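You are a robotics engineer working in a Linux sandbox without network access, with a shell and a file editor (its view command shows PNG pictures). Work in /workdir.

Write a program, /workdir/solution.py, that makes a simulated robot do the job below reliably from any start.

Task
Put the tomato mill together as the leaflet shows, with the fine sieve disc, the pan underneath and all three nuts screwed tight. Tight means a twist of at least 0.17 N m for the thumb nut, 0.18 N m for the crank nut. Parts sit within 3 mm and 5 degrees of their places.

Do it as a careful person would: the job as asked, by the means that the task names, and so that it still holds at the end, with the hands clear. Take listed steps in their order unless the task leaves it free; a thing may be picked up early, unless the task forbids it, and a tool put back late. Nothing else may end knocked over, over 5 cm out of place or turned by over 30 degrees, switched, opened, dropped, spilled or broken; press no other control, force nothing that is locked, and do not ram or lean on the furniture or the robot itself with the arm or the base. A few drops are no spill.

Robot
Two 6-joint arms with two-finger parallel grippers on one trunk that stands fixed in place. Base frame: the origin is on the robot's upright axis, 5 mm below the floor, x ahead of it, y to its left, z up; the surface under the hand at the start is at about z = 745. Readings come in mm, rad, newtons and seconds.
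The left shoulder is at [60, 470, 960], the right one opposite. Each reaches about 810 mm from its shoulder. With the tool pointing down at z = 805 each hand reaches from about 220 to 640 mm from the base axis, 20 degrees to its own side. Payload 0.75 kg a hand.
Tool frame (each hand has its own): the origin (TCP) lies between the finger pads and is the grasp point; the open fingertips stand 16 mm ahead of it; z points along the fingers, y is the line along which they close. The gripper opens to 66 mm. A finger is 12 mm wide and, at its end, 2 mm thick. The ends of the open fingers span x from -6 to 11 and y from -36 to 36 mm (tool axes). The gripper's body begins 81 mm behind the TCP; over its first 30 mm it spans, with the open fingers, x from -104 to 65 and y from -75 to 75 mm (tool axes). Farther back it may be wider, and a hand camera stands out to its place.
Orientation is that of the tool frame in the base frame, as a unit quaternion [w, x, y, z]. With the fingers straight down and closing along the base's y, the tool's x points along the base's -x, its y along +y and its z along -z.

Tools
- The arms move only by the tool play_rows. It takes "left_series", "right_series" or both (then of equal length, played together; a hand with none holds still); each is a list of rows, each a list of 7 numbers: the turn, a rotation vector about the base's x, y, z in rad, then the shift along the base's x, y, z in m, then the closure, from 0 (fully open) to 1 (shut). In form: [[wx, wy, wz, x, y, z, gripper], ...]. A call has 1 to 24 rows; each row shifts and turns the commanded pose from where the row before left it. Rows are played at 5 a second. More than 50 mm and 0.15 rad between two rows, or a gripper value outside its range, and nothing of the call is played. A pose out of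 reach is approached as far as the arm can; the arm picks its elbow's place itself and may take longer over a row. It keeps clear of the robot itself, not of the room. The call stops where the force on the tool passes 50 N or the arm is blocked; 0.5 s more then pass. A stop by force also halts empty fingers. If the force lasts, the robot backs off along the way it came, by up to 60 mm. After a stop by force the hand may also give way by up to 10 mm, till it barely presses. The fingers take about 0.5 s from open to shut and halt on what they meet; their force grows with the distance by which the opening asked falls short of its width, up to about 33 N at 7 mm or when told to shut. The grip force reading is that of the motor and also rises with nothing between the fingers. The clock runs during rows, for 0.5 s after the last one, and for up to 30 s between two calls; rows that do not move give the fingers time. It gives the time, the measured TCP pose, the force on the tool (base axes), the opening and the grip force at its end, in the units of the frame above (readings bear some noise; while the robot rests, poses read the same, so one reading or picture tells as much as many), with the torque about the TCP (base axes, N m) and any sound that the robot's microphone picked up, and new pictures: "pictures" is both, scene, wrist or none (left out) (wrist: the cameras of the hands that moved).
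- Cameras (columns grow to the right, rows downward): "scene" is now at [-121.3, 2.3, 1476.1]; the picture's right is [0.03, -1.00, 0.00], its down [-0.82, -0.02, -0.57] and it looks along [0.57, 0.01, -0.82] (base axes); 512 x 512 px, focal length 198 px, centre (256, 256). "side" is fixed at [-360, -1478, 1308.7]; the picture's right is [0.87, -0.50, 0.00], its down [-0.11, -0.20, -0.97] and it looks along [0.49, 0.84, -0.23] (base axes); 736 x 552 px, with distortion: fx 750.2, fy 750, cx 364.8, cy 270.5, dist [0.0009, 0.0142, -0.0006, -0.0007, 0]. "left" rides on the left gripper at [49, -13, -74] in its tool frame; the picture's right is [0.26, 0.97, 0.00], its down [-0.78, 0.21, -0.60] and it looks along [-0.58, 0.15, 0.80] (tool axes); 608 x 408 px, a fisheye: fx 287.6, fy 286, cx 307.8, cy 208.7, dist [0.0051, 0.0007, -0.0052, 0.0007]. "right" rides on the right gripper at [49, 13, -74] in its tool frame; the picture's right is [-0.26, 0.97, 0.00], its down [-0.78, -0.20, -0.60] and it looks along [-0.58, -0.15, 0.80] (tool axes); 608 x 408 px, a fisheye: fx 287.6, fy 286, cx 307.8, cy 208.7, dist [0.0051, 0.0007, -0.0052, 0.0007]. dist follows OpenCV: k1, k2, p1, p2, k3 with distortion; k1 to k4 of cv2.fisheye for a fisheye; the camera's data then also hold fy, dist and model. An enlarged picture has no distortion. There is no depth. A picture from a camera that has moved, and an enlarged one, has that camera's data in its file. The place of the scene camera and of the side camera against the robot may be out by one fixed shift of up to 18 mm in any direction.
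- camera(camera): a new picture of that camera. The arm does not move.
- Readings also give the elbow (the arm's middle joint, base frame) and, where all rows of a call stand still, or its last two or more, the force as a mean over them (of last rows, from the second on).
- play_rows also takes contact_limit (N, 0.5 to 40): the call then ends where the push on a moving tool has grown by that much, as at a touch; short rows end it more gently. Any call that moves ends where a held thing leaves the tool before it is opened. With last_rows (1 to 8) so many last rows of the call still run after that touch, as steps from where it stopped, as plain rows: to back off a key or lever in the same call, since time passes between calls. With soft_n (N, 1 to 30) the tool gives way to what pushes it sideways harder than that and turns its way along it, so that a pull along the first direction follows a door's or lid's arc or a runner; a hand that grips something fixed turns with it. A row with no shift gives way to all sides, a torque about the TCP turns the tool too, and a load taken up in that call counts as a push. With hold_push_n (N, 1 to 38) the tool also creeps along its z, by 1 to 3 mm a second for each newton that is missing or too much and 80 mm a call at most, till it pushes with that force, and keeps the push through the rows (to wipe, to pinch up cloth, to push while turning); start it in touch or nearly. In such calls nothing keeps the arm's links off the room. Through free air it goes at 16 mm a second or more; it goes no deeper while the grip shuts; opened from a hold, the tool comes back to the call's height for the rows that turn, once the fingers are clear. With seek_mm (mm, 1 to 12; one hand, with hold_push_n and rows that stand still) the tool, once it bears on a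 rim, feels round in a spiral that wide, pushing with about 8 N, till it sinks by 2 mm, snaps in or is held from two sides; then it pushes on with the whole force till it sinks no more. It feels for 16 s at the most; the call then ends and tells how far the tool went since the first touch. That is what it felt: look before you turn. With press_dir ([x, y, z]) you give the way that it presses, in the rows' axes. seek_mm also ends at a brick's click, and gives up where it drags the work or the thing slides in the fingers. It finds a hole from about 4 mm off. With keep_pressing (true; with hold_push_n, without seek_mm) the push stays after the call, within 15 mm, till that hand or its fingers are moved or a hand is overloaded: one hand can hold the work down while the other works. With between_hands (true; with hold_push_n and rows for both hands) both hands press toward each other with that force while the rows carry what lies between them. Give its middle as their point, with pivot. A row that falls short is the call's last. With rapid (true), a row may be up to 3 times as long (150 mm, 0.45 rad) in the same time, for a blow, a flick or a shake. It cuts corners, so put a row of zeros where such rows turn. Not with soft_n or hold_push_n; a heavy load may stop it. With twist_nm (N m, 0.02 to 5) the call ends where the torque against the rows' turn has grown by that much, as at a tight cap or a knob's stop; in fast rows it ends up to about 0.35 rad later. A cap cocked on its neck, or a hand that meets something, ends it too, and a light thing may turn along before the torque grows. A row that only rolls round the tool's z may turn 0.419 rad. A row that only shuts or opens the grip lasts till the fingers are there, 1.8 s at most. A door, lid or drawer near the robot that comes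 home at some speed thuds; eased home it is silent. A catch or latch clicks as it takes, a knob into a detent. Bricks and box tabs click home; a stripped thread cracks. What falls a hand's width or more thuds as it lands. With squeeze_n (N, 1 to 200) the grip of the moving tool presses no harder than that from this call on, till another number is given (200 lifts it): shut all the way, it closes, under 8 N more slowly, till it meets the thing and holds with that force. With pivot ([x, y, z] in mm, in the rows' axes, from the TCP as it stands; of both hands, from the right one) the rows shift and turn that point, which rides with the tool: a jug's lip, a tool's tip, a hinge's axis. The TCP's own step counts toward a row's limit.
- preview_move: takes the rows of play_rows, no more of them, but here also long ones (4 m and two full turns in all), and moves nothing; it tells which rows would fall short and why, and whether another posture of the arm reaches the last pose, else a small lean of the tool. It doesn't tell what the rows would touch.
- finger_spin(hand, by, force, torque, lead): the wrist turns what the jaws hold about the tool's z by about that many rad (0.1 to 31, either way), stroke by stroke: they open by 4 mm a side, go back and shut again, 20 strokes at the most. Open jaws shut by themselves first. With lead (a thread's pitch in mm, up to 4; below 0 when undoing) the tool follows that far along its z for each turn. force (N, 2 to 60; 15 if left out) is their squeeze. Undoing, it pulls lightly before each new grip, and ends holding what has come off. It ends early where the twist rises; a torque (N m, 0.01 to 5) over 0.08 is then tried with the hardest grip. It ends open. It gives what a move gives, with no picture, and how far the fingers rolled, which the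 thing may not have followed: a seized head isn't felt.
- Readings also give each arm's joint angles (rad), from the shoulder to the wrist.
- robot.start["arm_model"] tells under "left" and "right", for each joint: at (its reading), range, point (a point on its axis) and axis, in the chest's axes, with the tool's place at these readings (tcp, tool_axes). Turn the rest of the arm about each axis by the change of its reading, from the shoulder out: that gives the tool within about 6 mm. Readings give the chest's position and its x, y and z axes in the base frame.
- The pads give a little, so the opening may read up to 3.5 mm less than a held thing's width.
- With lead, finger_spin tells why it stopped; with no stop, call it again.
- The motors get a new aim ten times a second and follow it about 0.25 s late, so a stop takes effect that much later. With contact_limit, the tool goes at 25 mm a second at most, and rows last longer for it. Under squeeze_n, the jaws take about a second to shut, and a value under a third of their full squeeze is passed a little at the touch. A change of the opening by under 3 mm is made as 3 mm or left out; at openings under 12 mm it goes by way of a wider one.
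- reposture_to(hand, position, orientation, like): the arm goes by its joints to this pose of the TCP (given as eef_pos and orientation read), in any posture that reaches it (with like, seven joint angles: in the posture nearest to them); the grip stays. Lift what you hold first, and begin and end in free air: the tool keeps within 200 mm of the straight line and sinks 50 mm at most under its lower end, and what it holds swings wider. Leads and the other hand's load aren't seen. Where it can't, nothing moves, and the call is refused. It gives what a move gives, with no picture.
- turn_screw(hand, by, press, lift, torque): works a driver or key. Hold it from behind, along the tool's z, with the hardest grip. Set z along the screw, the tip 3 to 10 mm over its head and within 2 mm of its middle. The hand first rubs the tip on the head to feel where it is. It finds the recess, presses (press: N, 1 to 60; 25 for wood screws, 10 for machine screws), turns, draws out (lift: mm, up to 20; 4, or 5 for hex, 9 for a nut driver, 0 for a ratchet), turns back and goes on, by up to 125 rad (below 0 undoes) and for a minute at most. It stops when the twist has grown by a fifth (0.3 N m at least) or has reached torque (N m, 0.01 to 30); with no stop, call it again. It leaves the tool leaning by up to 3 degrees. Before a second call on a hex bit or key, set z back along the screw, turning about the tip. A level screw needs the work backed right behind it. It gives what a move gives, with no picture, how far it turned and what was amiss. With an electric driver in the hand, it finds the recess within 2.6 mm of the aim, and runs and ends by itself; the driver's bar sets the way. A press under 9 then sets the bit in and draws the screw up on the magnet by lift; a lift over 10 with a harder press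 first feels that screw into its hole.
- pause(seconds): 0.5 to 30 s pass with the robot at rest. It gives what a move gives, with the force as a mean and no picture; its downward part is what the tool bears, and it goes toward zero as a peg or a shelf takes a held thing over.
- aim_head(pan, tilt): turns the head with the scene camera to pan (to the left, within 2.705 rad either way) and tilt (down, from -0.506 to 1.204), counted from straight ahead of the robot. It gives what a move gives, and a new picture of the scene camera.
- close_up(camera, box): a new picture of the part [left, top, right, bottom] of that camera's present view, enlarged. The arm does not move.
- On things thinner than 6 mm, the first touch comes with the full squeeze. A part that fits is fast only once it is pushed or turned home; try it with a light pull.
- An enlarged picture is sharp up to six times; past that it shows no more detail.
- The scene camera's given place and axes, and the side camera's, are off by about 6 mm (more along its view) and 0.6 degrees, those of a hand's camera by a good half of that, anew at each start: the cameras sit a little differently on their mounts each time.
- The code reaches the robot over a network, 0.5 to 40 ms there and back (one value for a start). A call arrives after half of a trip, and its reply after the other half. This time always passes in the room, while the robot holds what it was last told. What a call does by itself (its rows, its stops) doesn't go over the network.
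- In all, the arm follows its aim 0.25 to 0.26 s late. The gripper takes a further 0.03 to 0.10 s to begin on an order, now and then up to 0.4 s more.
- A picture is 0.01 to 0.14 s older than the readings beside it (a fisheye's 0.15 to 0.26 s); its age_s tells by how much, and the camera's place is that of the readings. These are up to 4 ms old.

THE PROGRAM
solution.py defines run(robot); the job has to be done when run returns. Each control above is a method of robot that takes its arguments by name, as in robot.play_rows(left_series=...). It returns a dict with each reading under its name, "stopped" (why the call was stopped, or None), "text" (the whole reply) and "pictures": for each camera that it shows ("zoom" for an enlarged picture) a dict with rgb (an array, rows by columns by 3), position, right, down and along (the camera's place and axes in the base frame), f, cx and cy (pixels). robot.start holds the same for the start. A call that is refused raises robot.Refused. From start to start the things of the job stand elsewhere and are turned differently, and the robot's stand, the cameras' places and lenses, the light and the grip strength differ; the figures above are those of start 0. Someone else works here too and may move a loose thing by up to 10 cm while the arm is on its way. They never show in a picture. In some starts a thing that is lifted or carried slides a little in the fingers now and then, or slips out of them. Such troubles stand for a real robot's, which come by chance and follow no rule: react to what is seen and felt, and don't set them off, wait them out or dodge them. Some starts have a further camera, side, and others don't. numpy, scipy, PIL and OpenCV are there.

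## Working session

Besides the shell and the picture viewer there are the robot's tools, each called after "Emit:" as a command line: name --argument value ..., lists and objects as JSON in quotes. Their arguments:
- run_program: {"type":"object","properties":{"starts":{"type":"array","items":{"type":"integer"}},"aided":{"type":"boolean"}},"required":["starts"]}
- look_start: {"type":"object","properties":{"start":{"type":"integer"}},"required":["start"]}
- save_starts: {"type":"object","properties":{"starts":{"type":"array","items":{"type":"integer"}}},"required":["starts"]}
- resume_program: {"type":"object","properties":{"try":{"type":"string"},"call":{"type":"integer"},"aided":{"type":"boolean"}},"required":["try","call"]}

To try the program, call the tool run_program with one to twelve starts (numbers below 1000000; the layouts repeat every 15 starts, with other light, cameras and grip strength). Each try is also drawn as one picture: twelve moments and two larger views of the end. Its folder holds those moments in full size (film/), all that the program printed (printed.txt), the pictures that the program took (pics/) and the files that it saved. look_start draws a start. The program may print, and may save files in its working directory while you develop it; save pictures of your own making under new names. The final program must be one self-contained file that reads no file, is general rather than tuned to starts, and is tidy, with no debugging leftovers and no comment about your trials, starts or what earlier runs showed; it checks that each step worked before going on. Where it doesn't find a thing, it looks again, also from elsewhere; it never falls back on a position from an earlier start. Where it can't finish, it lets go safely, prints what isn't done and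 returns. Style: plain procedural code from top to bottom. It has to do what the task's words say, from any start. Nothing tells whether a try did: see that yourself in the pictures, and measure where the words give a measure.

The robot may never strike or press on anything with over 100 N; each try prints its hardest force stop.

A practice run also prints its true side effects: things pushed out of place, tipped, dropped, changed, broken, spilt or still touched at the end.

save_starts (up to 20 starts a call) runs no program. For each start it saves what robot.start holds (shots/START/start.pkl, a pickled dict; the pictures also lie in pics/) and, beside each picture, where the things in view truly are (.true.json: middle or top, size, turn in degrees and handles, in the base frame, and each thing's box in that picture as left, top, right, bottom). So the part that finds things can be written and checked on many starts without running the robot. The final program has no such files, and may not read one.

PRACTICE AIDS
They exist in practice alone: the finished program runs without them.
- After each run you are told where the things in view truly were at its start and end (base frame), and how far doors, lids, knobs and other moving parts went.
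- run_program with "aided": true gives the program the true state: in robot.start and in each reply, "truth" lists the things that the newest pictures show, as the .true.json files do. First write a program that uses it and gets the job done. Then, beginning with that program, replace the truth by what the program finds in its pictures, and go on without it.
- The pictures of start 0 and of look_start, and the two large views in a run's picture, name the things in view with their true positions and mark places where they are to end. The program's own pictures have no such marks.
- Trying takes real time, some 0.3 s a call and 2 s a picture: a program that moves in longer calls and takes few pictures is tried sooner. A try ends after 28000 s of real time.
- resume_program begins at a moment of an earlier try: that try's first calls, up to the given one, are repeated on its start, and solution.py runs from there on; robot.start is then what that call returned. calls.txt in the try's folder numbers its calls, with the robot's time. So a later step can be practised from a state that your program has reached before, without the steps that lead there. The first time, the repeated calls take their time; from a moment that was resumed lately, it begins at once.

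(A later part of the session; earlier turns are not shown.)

```bash
cd /workdir && wc -l src/* && cat src/10_arm.py
```

```text
  298 src/10_arm.py
  195 src/20_camera.py
   70 src/30_shapes.py
   31 src/31_parts.py
  194 src/40_see.py
   82 src/50_find.py
  327 src/60_handle.py
  230 src/70_steps.py
   57 src/80_run.py
 1484 total
import cv2
import numpy as np
from scipy.optimize import least_squares
from scipy.spatial import ConvexHull
from scipy.spatial.transform import Rotation

HANDS = ('left', 'right')
CAMERAS = HANDS + ('scene',)
SIDE = {'left': 1, 'right': -1}
UP = np.array([0., 0., 1.])
MIDDLE = np.array([480., 0., 745.])

# The arms, in mm.
SHOULDER = {hand: np.array([60., 470. * SIDE[hand], 960.]) for hand in HANDS}
UPPER_ARM = np.array([59.55, 0., 300.])
FOREARM, WRIST = 300., 199.8

# What the program knows: the robot, its newest readings, the calibration and where the things are.
S = {}


class Trouble(Exception):
    """A step did not work out."""


# ---------------------------------------------------------------- poses (4 x 4 matrices, mm)

def shift(x, y=None, z=None):
    T = np.eye(4)
    T[:3, 3] = x if y is None else (x, y, z)
    return T


def turn(vector):
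    T = np.eye(4)
    T[:3, :3] = cv2.Rodrigues(np.array(vector, float))[0]
    return T


def rx(degrees):
    return turn([np.radians(degrees), 0, 0])


def ry(degrees):
    return turn([0, np.radians(degrees), 0])


def rz(degrees):
    return turn([0, 0, np.radians(degrees)])


def inv(T):
    return np.linalg.inv(T)


def norm(v):
    return np.linalg.norm(v, axis=-1)


def unit(v):
    return v / np.maximum(norm(v), 1e-9)[..., None]


def apply(T, points):
    return np.asarray(points, float) @ T[:3, :3].T + T[:3, 3]


def wrap(degrees, period=360):
    return (degrees + period / 2) % period - period / 2


def bearing(v):
    return np.degrees(np.arctan2(v[1], v[0]))


def yaw_of(T):
    return bearing([T[0, 0] + T[1, 1], T[1, 0] - T[0, 1]])


def heading_of(T):
    return bearing(T[:3, 2] - T[:3, 0])


def tilt_of(T):
    return np.degrees(np.arccos(np.clip(T[2, 2], -1, 1)))


def between(A, B):
    """The turn and the shift, along the base's axes, that lead from A to B."""
    return np.r_[Rotation.from_matrix(B[:3, :3] @ A[:3, :3].T).as_rotvec(), B[:3, 3] - A[:3, 3]]


def stepped(T, step):
    """T turned about its own origin and shifted, along the base's axes."""
    N = turn(step[:3]) @ T
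    N[:3, 3] = T[:3, 3] + step[3:6]
    return N


def raised(T, height):
    return shift(0, 0, height) @ T


def tool_pose(point, heading, lean=0., roll=0.):
    """The tool at a point. Its camera looks toward the heading and its fingers lean that way; then it rolls."""
    return shift(point) @ rz(heading) @ ry(-lean) @ rz(roll) @ ry(180)


# ---------------------------------------------------------------- kinematics

def forward(hand, q):
    a = np.degrees(q)
    return (shift(SHOULDER[hand]) @ rz(a[0]) @ ry(a[1]) @ shift(UPPER_ARM) @ ry(a[2]) @ shift(0, 0, FOREARM)
            @ rz(a[3]) @ ry(a[4]) @ rz(a[5]) @ shift(0, 0, WRIST))


def inverse(hand, T):
    wrist = T[:3, 3] - WRIST * T[:3, 2] - SHOULDER[hand]
    upper, crook = norm(UPPER_ARM), np.arctan2(UPPER_ARM[0], UPPER_ARM[2])
    bend = np.arccos(np.clip((wrist @ wrist - upper ** 2 - FOREARM ** 2) / (2 * upper * FOREARM), -1, 1))
    waist = np.arctan2(wrist[1], wrist[0])
    shoulder = (np.arctan2(norm(wrist[:2]), wrist[2]) - crook
                - np.arctan2(FOREARM * np.sin(bend), upper + FOREARM * np.cos(bend)))
    M = (turn([0, 0, waist]) @ turn([0, shoulder + bend + crook, 0])).T @ T
    return np.array([waist, shoulder, bend + crook, np.arctan2(M[1, 2], M[0, 2]),
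                     np.arccos(np.clip(M[2, 2], -1, 1)), np.arctan2(M[2, 1], -M[2, 0])])


def true_pose(hand, q):
    """Where the tool truly is when the joints read q."""
    return S['base'][hand] @ forward(hand, q + S['offsets'][hand])


def joints_for(hand, T):
    """What the joints read when the tool truly is at T."""
    return inverse(hand, inv(S['base'][hand]) @ T) - S['offsets'][hand]


def reachable(hand, T):
    q = joints_for(hand, T)
    return q[1] < 1.17 and 0.5 < q[2] < 2.9 and abs(q[3]) < 2 and 0.35 < q[4] < 2.12 and abs(q[5]) < 3


def slack(q):
    """How far the command leads each joint while it turns backward and forward, from weight and friction."""
    load = 1.3 * np.cos(q[1]) + 6.6 * np.sin(q[1]) + 3.9 * np.sin(q[1] + q[2])
    return np.array([[-1.5, -3 - 3.7 * load, -16, -3, -4, -3], [1.5, -2, -3, 3, 4, 3]]) / 1000


def read_pose(hand):
    w, x, y, z = S['now'][hand + '_orientation']
    return shift(S['now'][hand + '_eef_pos']) @ turn(Rotation.from_quat([x, y, z, w]).as_rotvec())


def joints(hand):
    return inverse(hand, read_pose(hand))


def tool(hand):
    return true_pose(hand, joints(hand))


def gap(hand):
    return S['now'][hand + '_finger_gap']


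# ---------------------------------------------------------------- moving

def send(hand, rows, **options):
    try:
        S['now'] = S['robot'].play_rows(**{hand + '_series': rows}, **options)
    except S['robot'].Refused as refusal:
        raise Trouble('the %s arm refused to move: %s' % (hand, refusal))
    return S['now']['stopped'] or 'out of reach' * ('out of reach' in S['now']['text'])


def play(hand, aims, rest=0, **options):
    """Commands a series of joint angles, a row or more each, and notes how far the joints stay behind.
    A stretched arm's shoulder goes slowly, or its effort would read as a force on the tool."""
    last = forward(hand, joints(hand) + S['lag'][hand])
    rows = []
    for q in aims:
        pose, before = forward(hand, q), inverse(hand, last)
        step = between(last, pose)
        strain = abs(q[1] - before[1]) / max(min(q[2], before[2]) ** 3, 1) * min(1 + S['stops'] / 2, 3)
        count = int(max(norm(step[:3]) / 0.148, norm(step[3:]) / 49, strain / 0.018)) + 1
        rows += [np.r_[step[:3] / count, step[3:] / count / 1000, S['closure'][hand]].tolist()] * count
        last = pose
    rows += [[0.] * 6 + [S['closure'][hand]]] * rest
    for first in range(0, len(rows), 24):
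        stopped = send(hand, rows[first:first + 24], **options)
        if stopped:
            S['lag'][hand] = slack(joints(hand)).mean(0)
            S['stops'] += 'force' in stopped
            raise Trouble('the %s arm stopped: %s' % (hand, stopped))
    S['lag'][hand] = inverse(hand, last) - joints(hand)


def move(hand, *poses, speed=30., rest=0, straight=True, touching=False):
    """Goes through the poses at so many mm a row, in straight lines or by its joints, leading each by its slack."""
    last = tool(hand)
    path = [joints(hand)]
    for pose in poses:
        step, start = between(last, pose), path[-1]
        change = joints_for(hand, pose) - start
        angle = norm(step[:3]) if straight else abs(change).max()
        count = int(max(norm(step[3:]) / speed, angle / min(0.125, speed / 120))) + 1
        shares = list(np.arange(1, count + 1) / count)
        if norm(step[3:]) / count > 10:
            shares[-1:] = [1 - 0.4 / count, 1 - 0.1 / count, 1]
        path += [joints_for(hand, stepped(last, step * k)) if straight else start + change * k for k in shares]
        last = pose
    lead, aims = S['lag'][hand], []
    for before, q in zip(path, path[1:]):
        lead = np.clip(lead + (q - before) * [1, 6, 2, 1, 1, 1], *slack(q))
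        aims.append(q + lead)
    play(hand, aims, rest)
    if not touching:
        S['lag'][hand] += 0.6 * (np.clip(S['lag'][hand], *slack(path[-1])) - S['lag'][hand])


def relax(hand):
    """Takes the push off what the hand touches."""
    q = joints(hand)
    play(hand, [q + slack(q).mean(0)])


def eased(hand, T, axis=None):
    """The pose, leaned about an axis or away from the shoulder, as little as brings it within reach."""
    axis = np.cross(unit((T[:3, 3] - SHOULDER[hand]) * [1, 1, 0]), UP) if axis is None else axis
    for lean in sorted(range(-70, 70), key=abs):
        pose = stepped(T, np.r_[axis * np.radians(lean), 0, 0, 0])
        if reachable(hand, pose):
            return pose
    raise Trouble('the %s arm cannot reach there' % hand)


def travel(hand, goal, height, speed=35.):
    """Goes up to a height over the table, across, and down to the goal."""
    start, end = (eased(hand, raised(T, max(S['table'] + height - T[2, 3], 0))) for T in (tool(hand), goal))
    if start[2, 3] > tool(hand)[2, 3] + 3:
        move(hand, start, speed=speed)
    move(hand, end, speed=speed, straight=False)
    if end[2, 3] > goal[2, 3]:
        move(hand, goal, speed=speed)


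def jacobian(hand, point):
    here = tool(hand) @ shift(point)
    return np.array([between(here, true_pose(hand, joints(hand) + 1e-4 * e) @ shift(point)) / 1e-4
                     for e in np.eye(6)]).T


def correction(J, error, weights):
    """The change of the joints that takes an error out. The shoulder sticks, so the others make it."""
    return np.linalg.lstsq(J * weights[:, None] * [1, 0, 1, 1, 1, 1], error * weights, rcond=1e-9)[0]


def nudge(hand, change):
    """Turns the joints by a little, keeping any push."""
    q, lag = joints(hand), S['lag'][hand]
    back, ahead = slack(q)
    lead = np.clip(lag + change * [1, 3, 1, 1, 1, 1], np.minimum(back, lag), np.maximum(ahead, lag))
    play(hand, [q + change + lead])


def settle(hand, goal, within=0.7, height=1.2, tilt=0.8, point=(0, 0, 0), tries=7):
    """Trims the tool onto the goal."""
    weights = 1 / np.r_[np.radians([tilt, tilt, tilt / 2]), within, within, height]
    for attempt in range(tries):
        error = between(tool(hand) @ shift(point), goal @ shift(point))
        if max(norm(part) for part in np.split(error * weights, [3, 5])) < 1:
            break
        J = jacobian(hand, point)
        change = correction(J, error, weights)
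        if norm((error - J @ change) * weights) > 0.8 and attempt < tries - 2:
            move(hand, goal, speed=3)
        else:
            nudge(hand, 0.7 * change)


def roll(hand, angle, step=0.41, **options):
    """Rolls the wrist alone, to an angle; tells whether it got there."""
    aim = joints(hand) + S['lag'][hand]
    count = int(abs(angle - aim[5]) / step) + 1
    row = np.r_[forward(hand, aim)[:3, 2] * (angle - aim[5]) / count, 0, 0, 0, S['closure'][hand]].tolist()
    stopped = any(send(hand, [row] * min(count - first, 24), **options) for first in range(0, count, 24))
    S['lag'][hand] = slack(aim).mean(0) if stopped else np.r_[aim[:5], angle] - joints(hand)
    return not stopped


def jaws(hand, opening, squeeze=200):
    """Opens the fingers to so many mm, or shuts them at 0."""
    S['closure'][hand] = float(np.clip(1 - opening / 66, 0, 1))
    play(hand, [], rest=2, squeeze_n=squeeze)
    return gap(hand)
```

```bash
cd /workdir && cat src/60_handle.py
```

```text
# ---------------------------------------------------------------- measuring things

# How far a fit may turn and shift a thing that stands on the level, and one that lies in the mill.
STANDING = [0.1, 0.1, 5, 5, 5, 0.15]
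LYING = [2, 2, 3, 3, 3, 1]
EYES = {'left': ('left',), 'right': HANDS}


def on_mill(height, y=0.):
    return S['mill'] @ shift(0, y * S['scale'], height * S['scale'])


def on_part(name, height):
    """An upright pose on the axis of a part that is already fitted."""
    T = S['mill'] @ S['fitted'][name]
    return shift(apply(sized(T), height * UP)) @ rz(yaw_of(T))


def in_the_way(leave_out=None):
    """The mill, the parts on it, those in the hands and the one last let go, each with its pose."""
    things = [('frame', S['mill'])] + [(name, S['mill'] @ T) for name, T in S['fitted'].items()]
    things += [(S['holding'][hand], tool(hand) @ T) for hand, T in S['held'].items()] + S['let go']
    return [(SHAPES[name], T) for name, T in things if name != leave_out]


def look_at(camera, name, T, margin):
    corners = apply(sized(T), np.vstack([corners for kind, _, corners in SHAPES[name] if kind == 'solid']))
    middle = (corners.max(0) + corners.min(0)) / 2
    return look(camera, middle, norm(corners - middle).max() + margin)


def measure(views, name, T, spread, reach=0, angle=0, least=0.4, levels=()):
    """The pose of a thing that is within so many mm and degrees of where it is expected, or on other levels there."""
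    shape, others = SHAPES[name], in_the_way(name)
    window = 2.5 if name == 'frame' else 1.5
    found, fitted = fit(views, shape, T, spread, others, window)
    if reach:
        turns = [0] if name in ROUND else range(-angle, angle + 1, 2)
        poses = turned(T, turns)
        poses += [raised(pose, z - T[2, 3]) for pose in poses for z in levels if abs(z - T[2, 3]) > 2]
        T = scan(views, shape, poses, reach, max(reach / 16, 0.5), others)[1]
        better, T = fit(views, shape, T, spread, others, window)
        if better > found + 0.04:
            found, fitted = better, T
    T = fitted
    print('  see', name, [v['id'] for v in views], round(found, 2), ps(T if name == 'frame' or norm((T - S['mill'])[:2, 3]) > 100 else inv(S['mill']) @ T))  # DEV
    if found < least:
        raise Trouble('the %s is not where it was expected' % name)
    return T


def see(cameras, name, T, spread, reach=0, angle=0, least=0.4):
    return measure([look_at(camera, name, T, 8 + reach) for camera in cameras], name, T, spread, reach, angle, least)


def see_mill(cameras, reach=12, angle=6):
    S['mill'] = see(cameras, 'frame', S['mill'], [0.03, 0.03, 3 if angle else 0.01, 5, 5, 0.1], reach, angle)


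def find_mill():
    """Finds the mill again, with the arms out of the way."""
    try:
        see_mill(['scene'], 32, 16)
    except Trouble:
        seen = search(survey(), 'frame', S['mill'][:3, 3], 250, yaw_of(S['mill']) + np.arange(-64, 65, 8))
        S['mill'] = (likeliest('frame', seen, 1) + [S['mill']])[0]
        see_mill(['scene'])


def see_held(hand):
    """Measures how the part sits in the fingers, between which it can slide and pivot."""
    name, T = S['holding'][hand], tool(hand) @ S['held'][hand]
    shape, others, spread = SHAPES[name], in_the_way(name), [1, 1, 1, 0.5, 0.5, 0.5]
    views = [look_at(camera, name, T, 12) for camera in EYES[hand]]
    found, T = fit(views, shape, T, spread, others, 0.8 if name == 'spring' else 2)
    pads = tool(hand) @ shift(0, 0, 12)
    poses = [pads @ ry(angle) @ inv(pads) @ T for angle in range(-24, 25, 2)]
    better, slid = fit(views, shape, scan(views, shape, poses, 8, 0.8, others, pads[:3, 0:3:2].T)[1], spread, others, 0.8)
    if better > found + 0.1:
        print('  SLID', name, round(found, 2), round(better, 2), ps(inv(T) @ slid))  # DEV
        found, T = better, slid
    print('  held', name, [v['id'] for v in views], round(found, 2), round(better, 2), ps(inv(S['held'][hand]) @ inv(tool(hand)) @ T), gap(hand))  # DEV
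    if found < 0.4 or not holds(hand):
        raise Trouble('the %s does not sit in the fingers as it should' % name)
    S['held'][hand] = inv(tool(hand)) @ T


def watch():
    """Posts the left hand where its camera sees the mill's top from the side, and squares it with the mill."""
    post = S['mill'] @ tool_pose([-190, 0, 240], 5, 61)
    if norm((post - tool('left'))[:3, 3]) > 25:
        jaws('left', 66)
        travel('left', post, OVER_ALL)
        play('left', [], rest=2)
        T = see(['left'], 'frame', S['mill'], [0.5, 0.5, 1, 3, 3, 3], 3)
        S['base']['left'] = S['mill'] @ inv(T) @ S['base']['left']


# ---------------------------------------------------------------- picking and placing

OVER_ALL = 250

# Where the fingertips grip each part, how wide it is there, and the headings and leans that the tool may have.
ANY_WAY = range(0, 360, 10)
GRIPS = {'pan': ([-112, 0, 24], 15.8, [0], [15, 18, 21]),
         'disc': ([0, 0, 4.5], 17.1, ANY_WAY, range(0, 15, 3)),
         'rotor': ([0, 0, 62], 11.3, ANY_WAY, range(0, 64, 4)),
         'spring': ([0, 0, 17], 17.7, ANY_WAY, range(0, 56, 4)),
         'bar': ([0, 0, -3], 24.5, [90, -90], range(0, 44, 4)),
         'thumb nut': ([0, 0, 2.5], 23.6, ANY_WAY, range(0, 48, 4)),
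         'crank': ([0, 0, 2], 20.2, [-10, 0, 10, 20], range(0, 48, 4)),
         'crank nut': ([0, 0, 3], 24.7, ANY_WAY, range(0, 48, 4))}


def grip_on(name, heading, lean):
    return tool_pose(np.multiply(GRIPS[name][0], S['scale']) + ry(-lean)[:3, 2] * 8 + UP * (8 + lean / 15), heading, lean)


def wall_grip(angle, radius, height, lean, roll):
    """A pinch on a round wall that flares by about the lean."""
    return rz(angle) @ tool_pose(np.array([radius, 0, height]) * S['scale'], 180, lean, roll)


def workable(hand, T):
    return reachable(hand, T) and reachable(hand, raised(T, 50)) and abs(joints_for(hand, T)[5]) < 2.8


def facing(hand, name, seat, grip):
    """The seat, turned to suit the arm if the part may be turned any way."""
    if name not in ROUND + ('rotor',):
        return seat
    straight = seat @ rz(bearing(seat[:3, 3] - SHOULDER[hand]) - heading_of(seat @ grip))
    return next((T for T in turned(straight, range(0, -50, -5)) if workable(hand, T @ grip)), straight)


def choose_grip(hand, name, T, seat, free):
    """The tool's pose against the part that suits both where the part lies and where it goes.
    After a grip that failed, it comes from another side."""
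    _, _, headings, leans = GRIPS[name]
    wrist = (0, 1, -1)[S['missed'] % 3]
    for lean in leans:
        options = []
        for heading in headings:
            grip = grip_on(name, heading, lean)
            ends = T @ grip, facing(hand, name, seat, grip) @ grip
            if all(workable(hand, end) for end in ends) and reachable(hand, raised(ends[1], free)):
                options.append((sum(abs(joints_for(hand, end)[5] - wrist) ** 3 for end in ends), grip))
        if options:
            return min(options, key=lambda option: option[0])[1]
    raise Trouble('the %s is out of reach' % name)


def holds(hand):
    return hand in S['held'] and abs(gap(hand) - S['width'][hand]) < 4


def holding_at(hand, T):
    """The tool's pose when its part is at T."""
    return T @ inv(S['held'][hand])


def approach(hand, pose, height=70):
    """Brings the open hand to rest over a pose."""
    jaws(hand, 66)
    near = norm((pose - tool(hand))[:2, 3]) < 20 and tool(hand)[2, 3] > pose[2, 3] + 15
    travel(hand, eased(hand, raised(pose, height)), 0 if near else OVER_ALL)
    play(hand, [], rest=1)


def grasp(hand, name, T, grip, width):
    """Comes down on a part, measuring it from two heights, and shuts the fingers on it."""
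    approach(hand, T @ grip)
    spread = LYING if T[2, 3] > S['table'] + 50 else STANDING
    views = [look_at(hand, name, T, 20)]
    levels = [S['table'] + z * S['scale'] for z in {0, BOARD, SEARCH[name][0]} if spread is STANDING]
    T = measure(views, name, T, spread, 16, 6, 0.42, levels)
    move(hand, raised(T @ grip, 25), speed=20, rest=1)
    views.append(look_at(hand, name, T, 8))
    measure(views[1:], name, T, spread, least=0.42)
    T = measure(views, name, T, spread)
    jaws(hand, width + 16)
    move(hand, T @ grip, speed=8)
    settle(hand, T @ grip)
    blocked = norm((tool(hand) - T @ grip)[:3, 3]) > 4
    if not blocked:
        jaws(hand, 0, 12)
    if blocked or abs(jaws(hand, 0) - width * S['scale'] + 1) > 3:
        S['missed'] += 1
        raise Trouble('the fingers did not get round the %s' % name)
    S['let go'] = []
    S['held'][hand], S['holding'][hand], S['width'][hand], S['taken from'][hand] = inv(tool(hand)) @ T, name, gap(hand), T


def take(hand, name, seat, free=0):
    """Picks a part up and lifts it straight off what it stands on, unless the hand has it already."""
    if hand not in S['held']:
        T = find(hand, name)
        grasp(hand, name, T, choose_grip(hand, name, T, seat, free), GRIPS[name][1])
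        move(hand, raised(tool(hand), 50), speed=7)


def lower(hand, seat):
    """Lowers the held part straight onto its seat; where it catches, rubs it round in growing circles.
    Gives its height over the seat."""
    weights = 1 / np.r_[np.radians([0.8, 0.8, 0.3]), 0.4, 0.4, 1]
    point = S['held'][hand][:3, 3]
    lowest, stalls, radius = np.inf, 0, 1.
    while True:
        error = between(tool(hand) @ S['held'][hand], seat)
        height, J = -error[5], jacobian(hand, point)
        trace(np.degrees(error[:3]).round(1), error[3:].round(1), S['now'][hand + '_ft_force'], stalls)  # DEV
        if height < lowest - 0.9:
            if stalls > 2:
                seat, radius = shift(-error[3], -error[4], 0) @ seat, 1.
            lowest, stalls = height, 0
        else:
            stalls += 1
        if height < -3 or (height < 1.2 and stalls > 1) or (height < 2.8 and stalls > 3) or radius > 5:
            print('  lowered', round(height, 1), error[3:5].round(1), stalls)  # DEV
            return height
        if stalls > 2:
            radius += 0.5
            if stalls == 3: print('  rub at', round(height, 1))  # DEV
            aim = joints(hand) + S['lag'][hand]
            rubs = [np.r_[0, 0, offset[1] / 25 * (S['holding'][hand] == 'crank'), offset]
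                    for offset in circle(radius, 0, count=10)]
            play(hand, [aim + correction(J, rub, weights) for rub in rubs] + [aim])
        else:
            sink = -1.4 * inv(J)[:, 5] * ([0, 1, 1, 0, 0, 0] if stalls else 1)
            nudge(hand, sink + 0.7 * correction(J, error * [1, 1, 1, 1, 1, 0], weights))


def let_go(hand, opening=0):
    relax(hand)
    if hand in S['held']:
        S['let go'] = [(S['holding'][hand], tool(hand) @ S['held'].pop(hand))]
    jaws(hand, gap(hand) + 12)
    if opening:
        jaws(hand, opening)


def put_down(hand, T):
    travel(hand, holding_at(hand, raised(T, 45)), OVER_ALL)
    if S['holding'][hand] not in ('rotor', 'spring'):
        move(hand, holding_at(hand, raised(T, 10)), speed=8)
    lower(hand, T)
    let_go(hand)


def park(hand):
    """Draws a hand out of the work and parks it, with the part that it holds."""
    if norm((tool(hand) - parked(hand))[:3, 3]) > 30:
        if not holds(hand):
            let_go(hand)
            move(hand, tool(hand) @ shift(0, 0, -40), speed=15)
        travel(hand, parked(hand), OVER_ALL + 50 * holds(hand))


def clear_away():
    """Puts back what the hands hold and parks them."""
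    for hand in HANDS[::-1]:
        if holds(hand):
            put_down(hand, S['taken from'][hand])
        park(hand)


# ---------------------------------------------------------------- moving the mill

def see_gripped_mill(hand, grip):
    """Finds the mill, which can pivot between the fingers that hold it."""
    pivot = shift(*tool(hand)[:2, 3], S['table']) @ rz(yaw_of(tool(hand) @ inv(grip)))
    guesses = [T @ shift(*-grip[:2, 3], 0) for T in turned(pivot, range(-24, 25, 2))]
    S['mill'] = guesses[len(guesses) // 2]
    if hand == 'right':
        views = [look_at(hand, 'frame', S['mill'], 40)]
        S['mill'] = measure(views, 'frame', scan(views, SHAPES['frame'], guesses, 12, 2)[1],
                            [0.01, 0.01, 5, 5, 5, 0.01], least=0.25)


def slide_mill(hand, grip, width, stops):
    """Takes hold of the mill and slides it over the table, through the given poses."""
    def holding(T):
        return eased(hand, T @ grip, (T @ grip)[:3, 1])

    start = holding(S['mill'])
    jaws(hand, 66)
    travel(hand, eased(hand, start @ shift(0, 0, -50)), OVER_ALL)
    play(hand, [], rest=1)
    see_mill([hand])
    start = holding(S['mill'])
    jaws(hand, width + 26)
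    move(hand, start, speed=10)
    settle(hand, start, 1.5, 2, 2)
    if abs(jaws(hand, 0) - width) > 4:
        raise Trouble('the fingers did not get hold of the mill')
    for stop in stops:
        aim = stop
        for _ in range(2 if stop is stops[-1] else 1):
            move(hand, *[holding(stepped(S['mill'], between(S['mill'], aim) * k)) for k in np.linspace(0.2, 1, 5)],
                 speed=9, rest=3, touching=True)
            see_gripped_mill(hand, grip)
            miss = between(S['mill'], stop)
            if norm(miss[3:]) < 8 and abs(miss[2]) < 0.09:
                break
            aim = stepped(aim, 0.7 * miss)
    park(hand)
    find_mill()


def fetch_mill():
    """Brings the mill to where an upright tool reaches all of it, its open front toward the left arm."""
    work = shift(285, -38, S['table']) @ rz(-92)
    for _ in range(5):
        mill, miss = S['mill'], between(S['mill'], work)
        if norm(miss[3:]) < (28 if S['fitted'] else 15) and abs(miss[2]) < (0.3 if S['fitted'] else 0.15):
            return
        clear_away()
        unturned = abs(yaw_of(mill)) < 45
        if unturned and mill[0, 3] > 330:
            slide_mill('left', wall_grip(165, 73.9, 146.6, 22, -90), 5.5,
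                       [mill @ shift((290 - mill[0, 3]) / mill[0, 0], 0, 0)])
        else:
            sideways = [shift(miss[3:] + [10, -10, 0]) @ mill] if unturned and norm(miss[3:]) > 30 else []
            slide_mill('right', tool_pose(np.array([0, -85, 147]) * S['scale'], 90), 24 * S['scale'], sideways + [work])
    raise Trouble('the mill could not be brought within reach')
```

```bash
cd /workdir && cat src/70_steps.py src/80_run.py
```

```text
# ---------------------------------------------------------------- the steps

def check_seat(hand, name, seat, within=3.):
    """Looks whether the part that was let go sits in its place; if not, it counts as loose where it is."""
    was = inv(S['mill']) @ S['let go'][0][1]
    see_mill(EYES[hand], angle=0 if name == 'disc' else 6)
    T = see(EYES[hand], name, S['mill'] @ was, LYING, 12 if name == 'pan' else 3, 2)
    miss = between(T, seat())
    print('  FITTED', name, ps(inv(S['mill']) @ T), miss[3:].round(1))  # DEV
    if norm(miss[3:]) > within or tilt_of(T) > 4 or (name == 'pan' and abs(miss[2]) > 0.05):
        S['loose'][name] = [T]
        raise Trouble('the %s does not sit in its place' % name)
    S['fitted'][name], S['let go'] = inv(S['mill']) @ T, []


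def bring(hand, T):
    """Carries the held part to a pose over the mill, and looks at both."""
    travel(hand, eased(hand, holding_at(hand, T)), 215 + (tool(hand) - tool(hand) @ S['held'][hand])[2, 3])
    play(hand, [], rest=1)
    see_held(hand)
    see_mill(EYES[hand], angle=6 if hand == 'right' else 0)


def fit_pan(hand='left'):
    """The pan would pivot in a grip on its handle. So it is carried by its wall, and then slid in by the handle."""
    def seat():
        return on_mill(9.6)

    def nose_up(x, angle=9.5):
        return S['mill'] @ shift(x - 48, 0, 0) @ ry(-angle) @ shift(48, 0, 0)

    T = find(hand, 'pan')
    x, y, _ = (inv(S['mill']) @ T)[:3, 3]
    if not (-170 < x < 30 and abs(y) < 25 and abs(yaw_of(inv(S['mill']) @ T)) < 15):
        grasp(hand, 'pan', T, wall_grip(155, 51.3, 36, 7, 90), 2.5)
        move(hand, raised(tool(hand), 50), speed=7)
        T = S['mill'] @ shift(-145, 0, 0)
        travel(hand, holding_at(hand, raised(T, 14)), 130, 25)
        lower(hand, T)
        let_go(hand)
        move(hand, tool(hand) @ shift(0, 0, -50), speed=15)
    grip = grip_on('pan', 0, 45 if 'bar' in S['fitted'] else 15)
    approach(hand, T @ grip)
    S['let go'] = [('pan', T)]
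    see_mill([hand], 6, 2)
    grasp(hand, 'pan', T, grip, GRIPS['pan'][1])
    S['width'][hand] = np.inf
    if (inv(S['mill']) @ T)[0, 3] < -100:
        move(hand, holding_at(hand, nose_up(-135)), speed=4)
        settle(hand, holding_at(hand, nose_up(-135)), 2, 1.5, 2)
        view = look_at(hand, 'pan', nose_up(-135), 10)
        score, tipped = scan([view], SHAPES['pan'], [nose_up(-135, angle) for angle in range(15)], 5, 1)
        print('  tipped', view['id'], round(score, 2), ps(inv(S['mill']) @ tipped), gap(hand))  # DEV
        truth('catch pan')  # DEV
        if tilt_of(tipped) < 5.5:
            S['loose']['pan'] = [nose_up(-135, 0)]
            raise Trouble("the pan's nose did not come up")
        move(hand, holding_at(hand, nose_up(-75)), speed=8)
        move(hand, *[holding_at(hand, seat() @ shift(x, 0, 2)) for x in (-40, -8)], speed=6)
    S['loose']['pan'] = [seat()]
    move(hand, holding_at(hand, raised(seat(), 2)), speed=3)
    settle(hand, holding_at(hand, raised(seat(), 1)), height=2, point=S['held'][hand][:3, 3])
    let_go(hand, 60)
    move(hand, tool(hand) @ shift(40, 0, -50), speed=12, rest=1)
    truth('pan', 'frame')  # DEV
    check_seat(hand, 'pan', seat, 1.8)


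def fit_part(name, hand, seat, free):
    """Lowers a part onto its seat, from a height at which it is free of all that guides it."""
    def turned_seat(height=0):
        return raised(facing(hand, name, seat(), inv(S['held'][hand])), height)

    if hand == 'right':
        watch()
    take(hand, name, seat(), free)
    bring(hand, turned_seat(free + 18))
    if name == 'crank':
        rotor = see(HANDS, 'rotor', S['mill'] @ S['fitted']['rotor'], [0.5, 0.5, 5, 1, 1, 0.3], 1, 20)
        S['fitted']['rotor'] = inv(S['mill']) @ rotor
    move(hand, holding_at(hand, turned_seat(free)), speed=6, rest=1)
    see_held(hand)
    S['loose'][name] = [turned_seat()]
    if lower(hand, turned_seat()) > 4:
        raise Trouble('the %s catches on its way down' % name)
    let_go(hand, 50)
    move(hand, raised(tool(hand), 45), speed=12, rest=1)
    check_seat(hand, name, seat)


def over(T, hand='right'):
    """The upright tool round a nut or hub, rolled as it is now."""
    return tool_pose(T[:3, 3] + 19 * UP, heading_of(tool(hand)))


def hover(T, hand='right'):
    jaws(hand, 50)
    pose = tool_pose(T[:3, 3] + 55 * UP, bearing(T[:3, 3] - SHOULDER[hand]))
    travel(hand, eased(hand, pose), 0 if norm((pose - tool(hand))[:2, 3]) < 20 else OVER_ALL)
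    play(hand, [], rest=1)
    see_mill(HANDS)


def turn_crank(hand='right'):
    """Turns the crank by its hub till the knob is almost at the front, where the left hand can take it."""
    watch()
    for _ in range(4):
        hover(on_part('crank', 0))
        T = see(HANDS, 'crank', on_part('crank', 0), [0.3, 0.3, 5, 1, 1, 0.5], 1, 180 if S['attempt'] else 24)
        S['fitted']['crank'] = inv(S['mill']) @ T
        angle = wrap(yaw_of(S['fitted']['crank']) + 14)
        if abs(angle) < 6:
            return
        move(hand, over(raised(T, 38)), speed=10)
        roll(hand, -np.radians(angle) / 2)
        jaws(hand, 36)
        move(hand, over(raised(T, 3)), speed=8)
        settle(hand, over(raised(T, 3)))
        jaws(hand, 0, 20)
        S['fitted']['crank'] = S['fitted']['crank'] @ rz(-angle)
        roll(hand, joints(hand)[5] + np.radians(angle), 0.15, twist_nm=0.25)
        let_go(hand)
    raise Trouble('the crank does not turn to the front')


def hold_back(name, hand='left'):
    """Keeps the work from turning along with a nut: holds the crank's knob, or presses on the mill's rim."""
    grip = S['mill'] @ tool_pose(np.array([-63, 0, 177 if name == 'crank nut' else 168]) * S['scale'], 0, 78, 180)
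    move(hand, raised(grip @ shift(0, 0, -120), 35), straight=False)
    move(hand, grip @ shift(0, 0, -50), grip, speed=12)
    settle(hand, grip, 1.5, 2, 2)
    if name != 'crank nut':
        move(hand, raised(grip, -35), speed=4, touching=True)
        print('  pressed', ps(inv(S['mill']) @ tool(hand)), S['now']['left_ft_force'])  # DEV
    elif abs(jaws(hand, 0, 15) - 20 * S['scale']) > 4:
        raise Trouble("the fingers did not get round the crank's knob")


def start_nut(name, tip, hand='right'):
    """Sets a nut on the tip of its thread and gives its pose there."""
    take(hand, name, tip())
    grip = inv(S['held'][hand])
    bring(hand, raised(facing(hand, name, tip(), grip), 35))
    top = facing(hand, name, see(HANDS, 'tip', tip(), [0.01, 0.01, 0.01, 2, 2, 1]), grip)
    move(hand, holding_at(hand, raised(top, 9)), speed=6, rest=1)
    see_held(hand)
    if lower(hand, raised(top, -4.8)) > 2.8:
        raise Trouble('the %s does not go onto its thread' % name)
    T = tool(hand) @ S['held'][hand]
    let_go(hand, 42)
    return shift(T[:3, 3])


def nut_on(name, tip):
    """The pose of the nut on a thread, or None if the thread is bare."""
    hover(tip())
    views = [look_at(camera, name, raised(tip(), -8), 15) for camera in HANDS]
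    T = scan(views, SHAPES[name], [raised(tip(), -depth) for depth in range(3, 14)], 3, 0.75, in_the_way(name))[1]
    found, T = fit(views, SHAPES[name], T, [0.1, 0.1, 0.1, 3, 3, 1], in_the_way(name))
    print('  nut on', round(found, 2), ps(inv(S['mill']) @ T))  # DEV
    return T if found > 0.55 else None


def grip_nut(name, T, hand='right'):
    """Rolls the open hand back round a nut and grips it lightly. Sightings from opposite sides give its middle."""
    let_go(hand, 42)
    middles = []
    for angle in (np.pi - 2.75, -2.75):
        roll(hand, angle)
        views = [look_at(camera, name, T, 12) for camera in (hand, 'left')]
        T = measure(views, name, scan(views[:1], SHAPES[name], [T], 10, 0.6)[1], [0.1, 0.1, 0.1, 3, 3, 1], least=0.5)
        middles.append(T[:3, 3])
    T = shift(np.mean(middles, 0))
    settle(hand, over(T), 0.5, 1.5, point=(0, 0, 10), tries=5)
    jaws(hand, 0, 14)
    return T


def tighten(hand='right'):
    """Twists with the hardest grip, till the wrist reads ample torque or the fingers have slid round the nut.
    Gives the torque that was kept up."""
    jaws(hand, 0)
    start, torques = joints(hand)[5], [0, 0]
    while joints(hand)[5] < start + 0.5 and min(torques[-2:]) < 0.3 and torques[-1] < 0.37 and len(torques) < 45:
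        play(hand, [joints(hand) + S['lag'][hand] + [0, 0, 0, 0, 0, 0.012 if torques[-1] > 0.15 else 0.02]])
        torques.append(S['now'][hand + '_wrist_torque'][2])
    print('  TIGHTEN', torques[2:], round(joints(hand)[5] - start, 3), gap(hand))  # DEV
    print('TIGHT', sorted(torques)[-3:], round(joints(hand)[5] - start, 2))  # DEV
    return max(sorted(torques)[-2], torques[-1] - 0.07)


def fit_nut(name, tip, seat, hand='right'):
    """Starts a nut on its thread, screws it down stroke by stroke and tightens it."""
    watch()
    T = nut_on(name, tip) if S['attempt'] and hand not in S['held'] else None
    if T is None:
        T = start_nut(name, tip)
    move(hand, over(T), speed=8)
    save_state('set%d' % S['done'])  # DEV
    hold_back(name)
    resisted, left, wanted = False, np.inf, 0.28
    for _ in range(20):
        T = grip_nut(name, T)
        before, left = left, (T - seat())[2, 3]
        resisted = resisted or left > before - 0.3
        print('  left', round(left, 1), gap(hand), gap('left'))  # DEV
        if resisted and left < 1.5:
            torque = tighten()
            if torque >= wanted:
                break
            if torque > 0.17:
                wanted = max(wanted - 0.03, 0.22)
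                continue
        firm = resisted and left >= 1.5
        if resisted:
            jaws(hand, 0, 200 if firm else 14)
        nudge(hand, -inv(jacobian(hand, (0, 0, 0)))[:, 5] * [0, 1, 1, 0, 0, 0])
        resisted = not roll(hand, 2.8, 0.3 if left > 2.2 else 0.12, twist_nm=0.16 if firm else 0.08)
        T = raised(T, 0 if resisted else -0.9)
    else:
        raise Trouble('the %s does not come tight' % name)
    let_go(hand, 50)
    move(hand, eased(hand, raised(tool(hand), 40)), speed=12)
    let_go('left', 66)
    move('left', raised(tool('left'), 10), raised(tool('left') @ shift(0, 0, -90), 10), speed=15, rest=1)
    see_mill(HANDS, 20, 16)
    S['let go'] = [(name, seat())]
    check_seat(hand, name, seat)


def crank_seat():
    """On the rotor's square, in the quarter turn that suits the right arm."""
    seat = on_part('rotor', 79)
    return seat @ rz(90 * round(wrap(45 - yaw_of(seat)) / 90))


STEPS = (
    ('pan', fit_pan),
    ('fine sieve disc', lambda: fit_part('disc', 'left', lambda: on_mill(75.3), 14)),
    ('rotor', lambda: fit_part('rotor', 'right', lambda: on_part('disc', 3.6), 26)),
    ('spring', lambda: fit_part('spring', 'right', lambda: raised(on_part('rotor', 75), -41 * S['scale']), 78)),
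    ('cross bar', lambda: fit_part('bar', 'right', lambda: on_mill(145.7), 42)),
    ('first thumb nut', lambda: fit_nut('thumb nut', lambda: on_mill(164.4, -STUD), lambda: on_mill(153.2, -STUD))),
    ('second thumb nut', lambda: fit_nut('thumb nut', lambda: on_mill(164.4, STUD), lambda: on_mill(153.2, STUD))),
    ('crank', lambda: fit_part('crank', 'right', crank_seat, 31)),
    ('knob to the front', turn_crank),
    ('crank nut', lambda: fit_nut('crank nut', lambda: on_part('crank', 22), lambda: on_part('crank', 11.7))),
)


def persist(step):
    """Tries a step several times, drawing back and looking afresh after each failure."""
    for S['attempt'] in range(7):
        try:
            if S['attempt']:
                if S['attempt'] % 3 == 0:
                    clear_away()
                park('right')
                park('left')
                find_mill()
            fetch_mill()
            return step()
        except Trouble as trouble:
            print('Trying again, as %s.' % trouble)
            save_state('trouble%d_%d' % (S['done'], S['attempt']))  # DEV
            if S['attempt'] >= globals().get('PATIENCE', 9): break  # DEV
    raise Trouble('a step failed again and again')


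def run(robot):
    S.update(scale=1.02, missed=0, stops=0, done=0, loose={}, tried={}, fitted={}, held={}, holding={}, width={})
    S.update({'taken from': {}, 'let go': []})
    try:
        if 'BLOB' in globals(): load_state(robot)  # DEV
        else:  # DEV
            take_stock(calibrate(robot))
        for _, step in STEPS[S['done']:globals().get('LAST')]:
            save_state(str(S['done']))  # DEV
            persist(step)
            S['done'] += 1
    except Trouble as trouble:
        print('Giving up, as %s. Not done: %s.' % (trouble, ', '.join(name for name, _ in STEPS[S['done']:])))
    for _ in range(3):
        try:
            return clear_away()
        except Trouble as trouble:
            print('While clearing away, %s.' % trouble)
```

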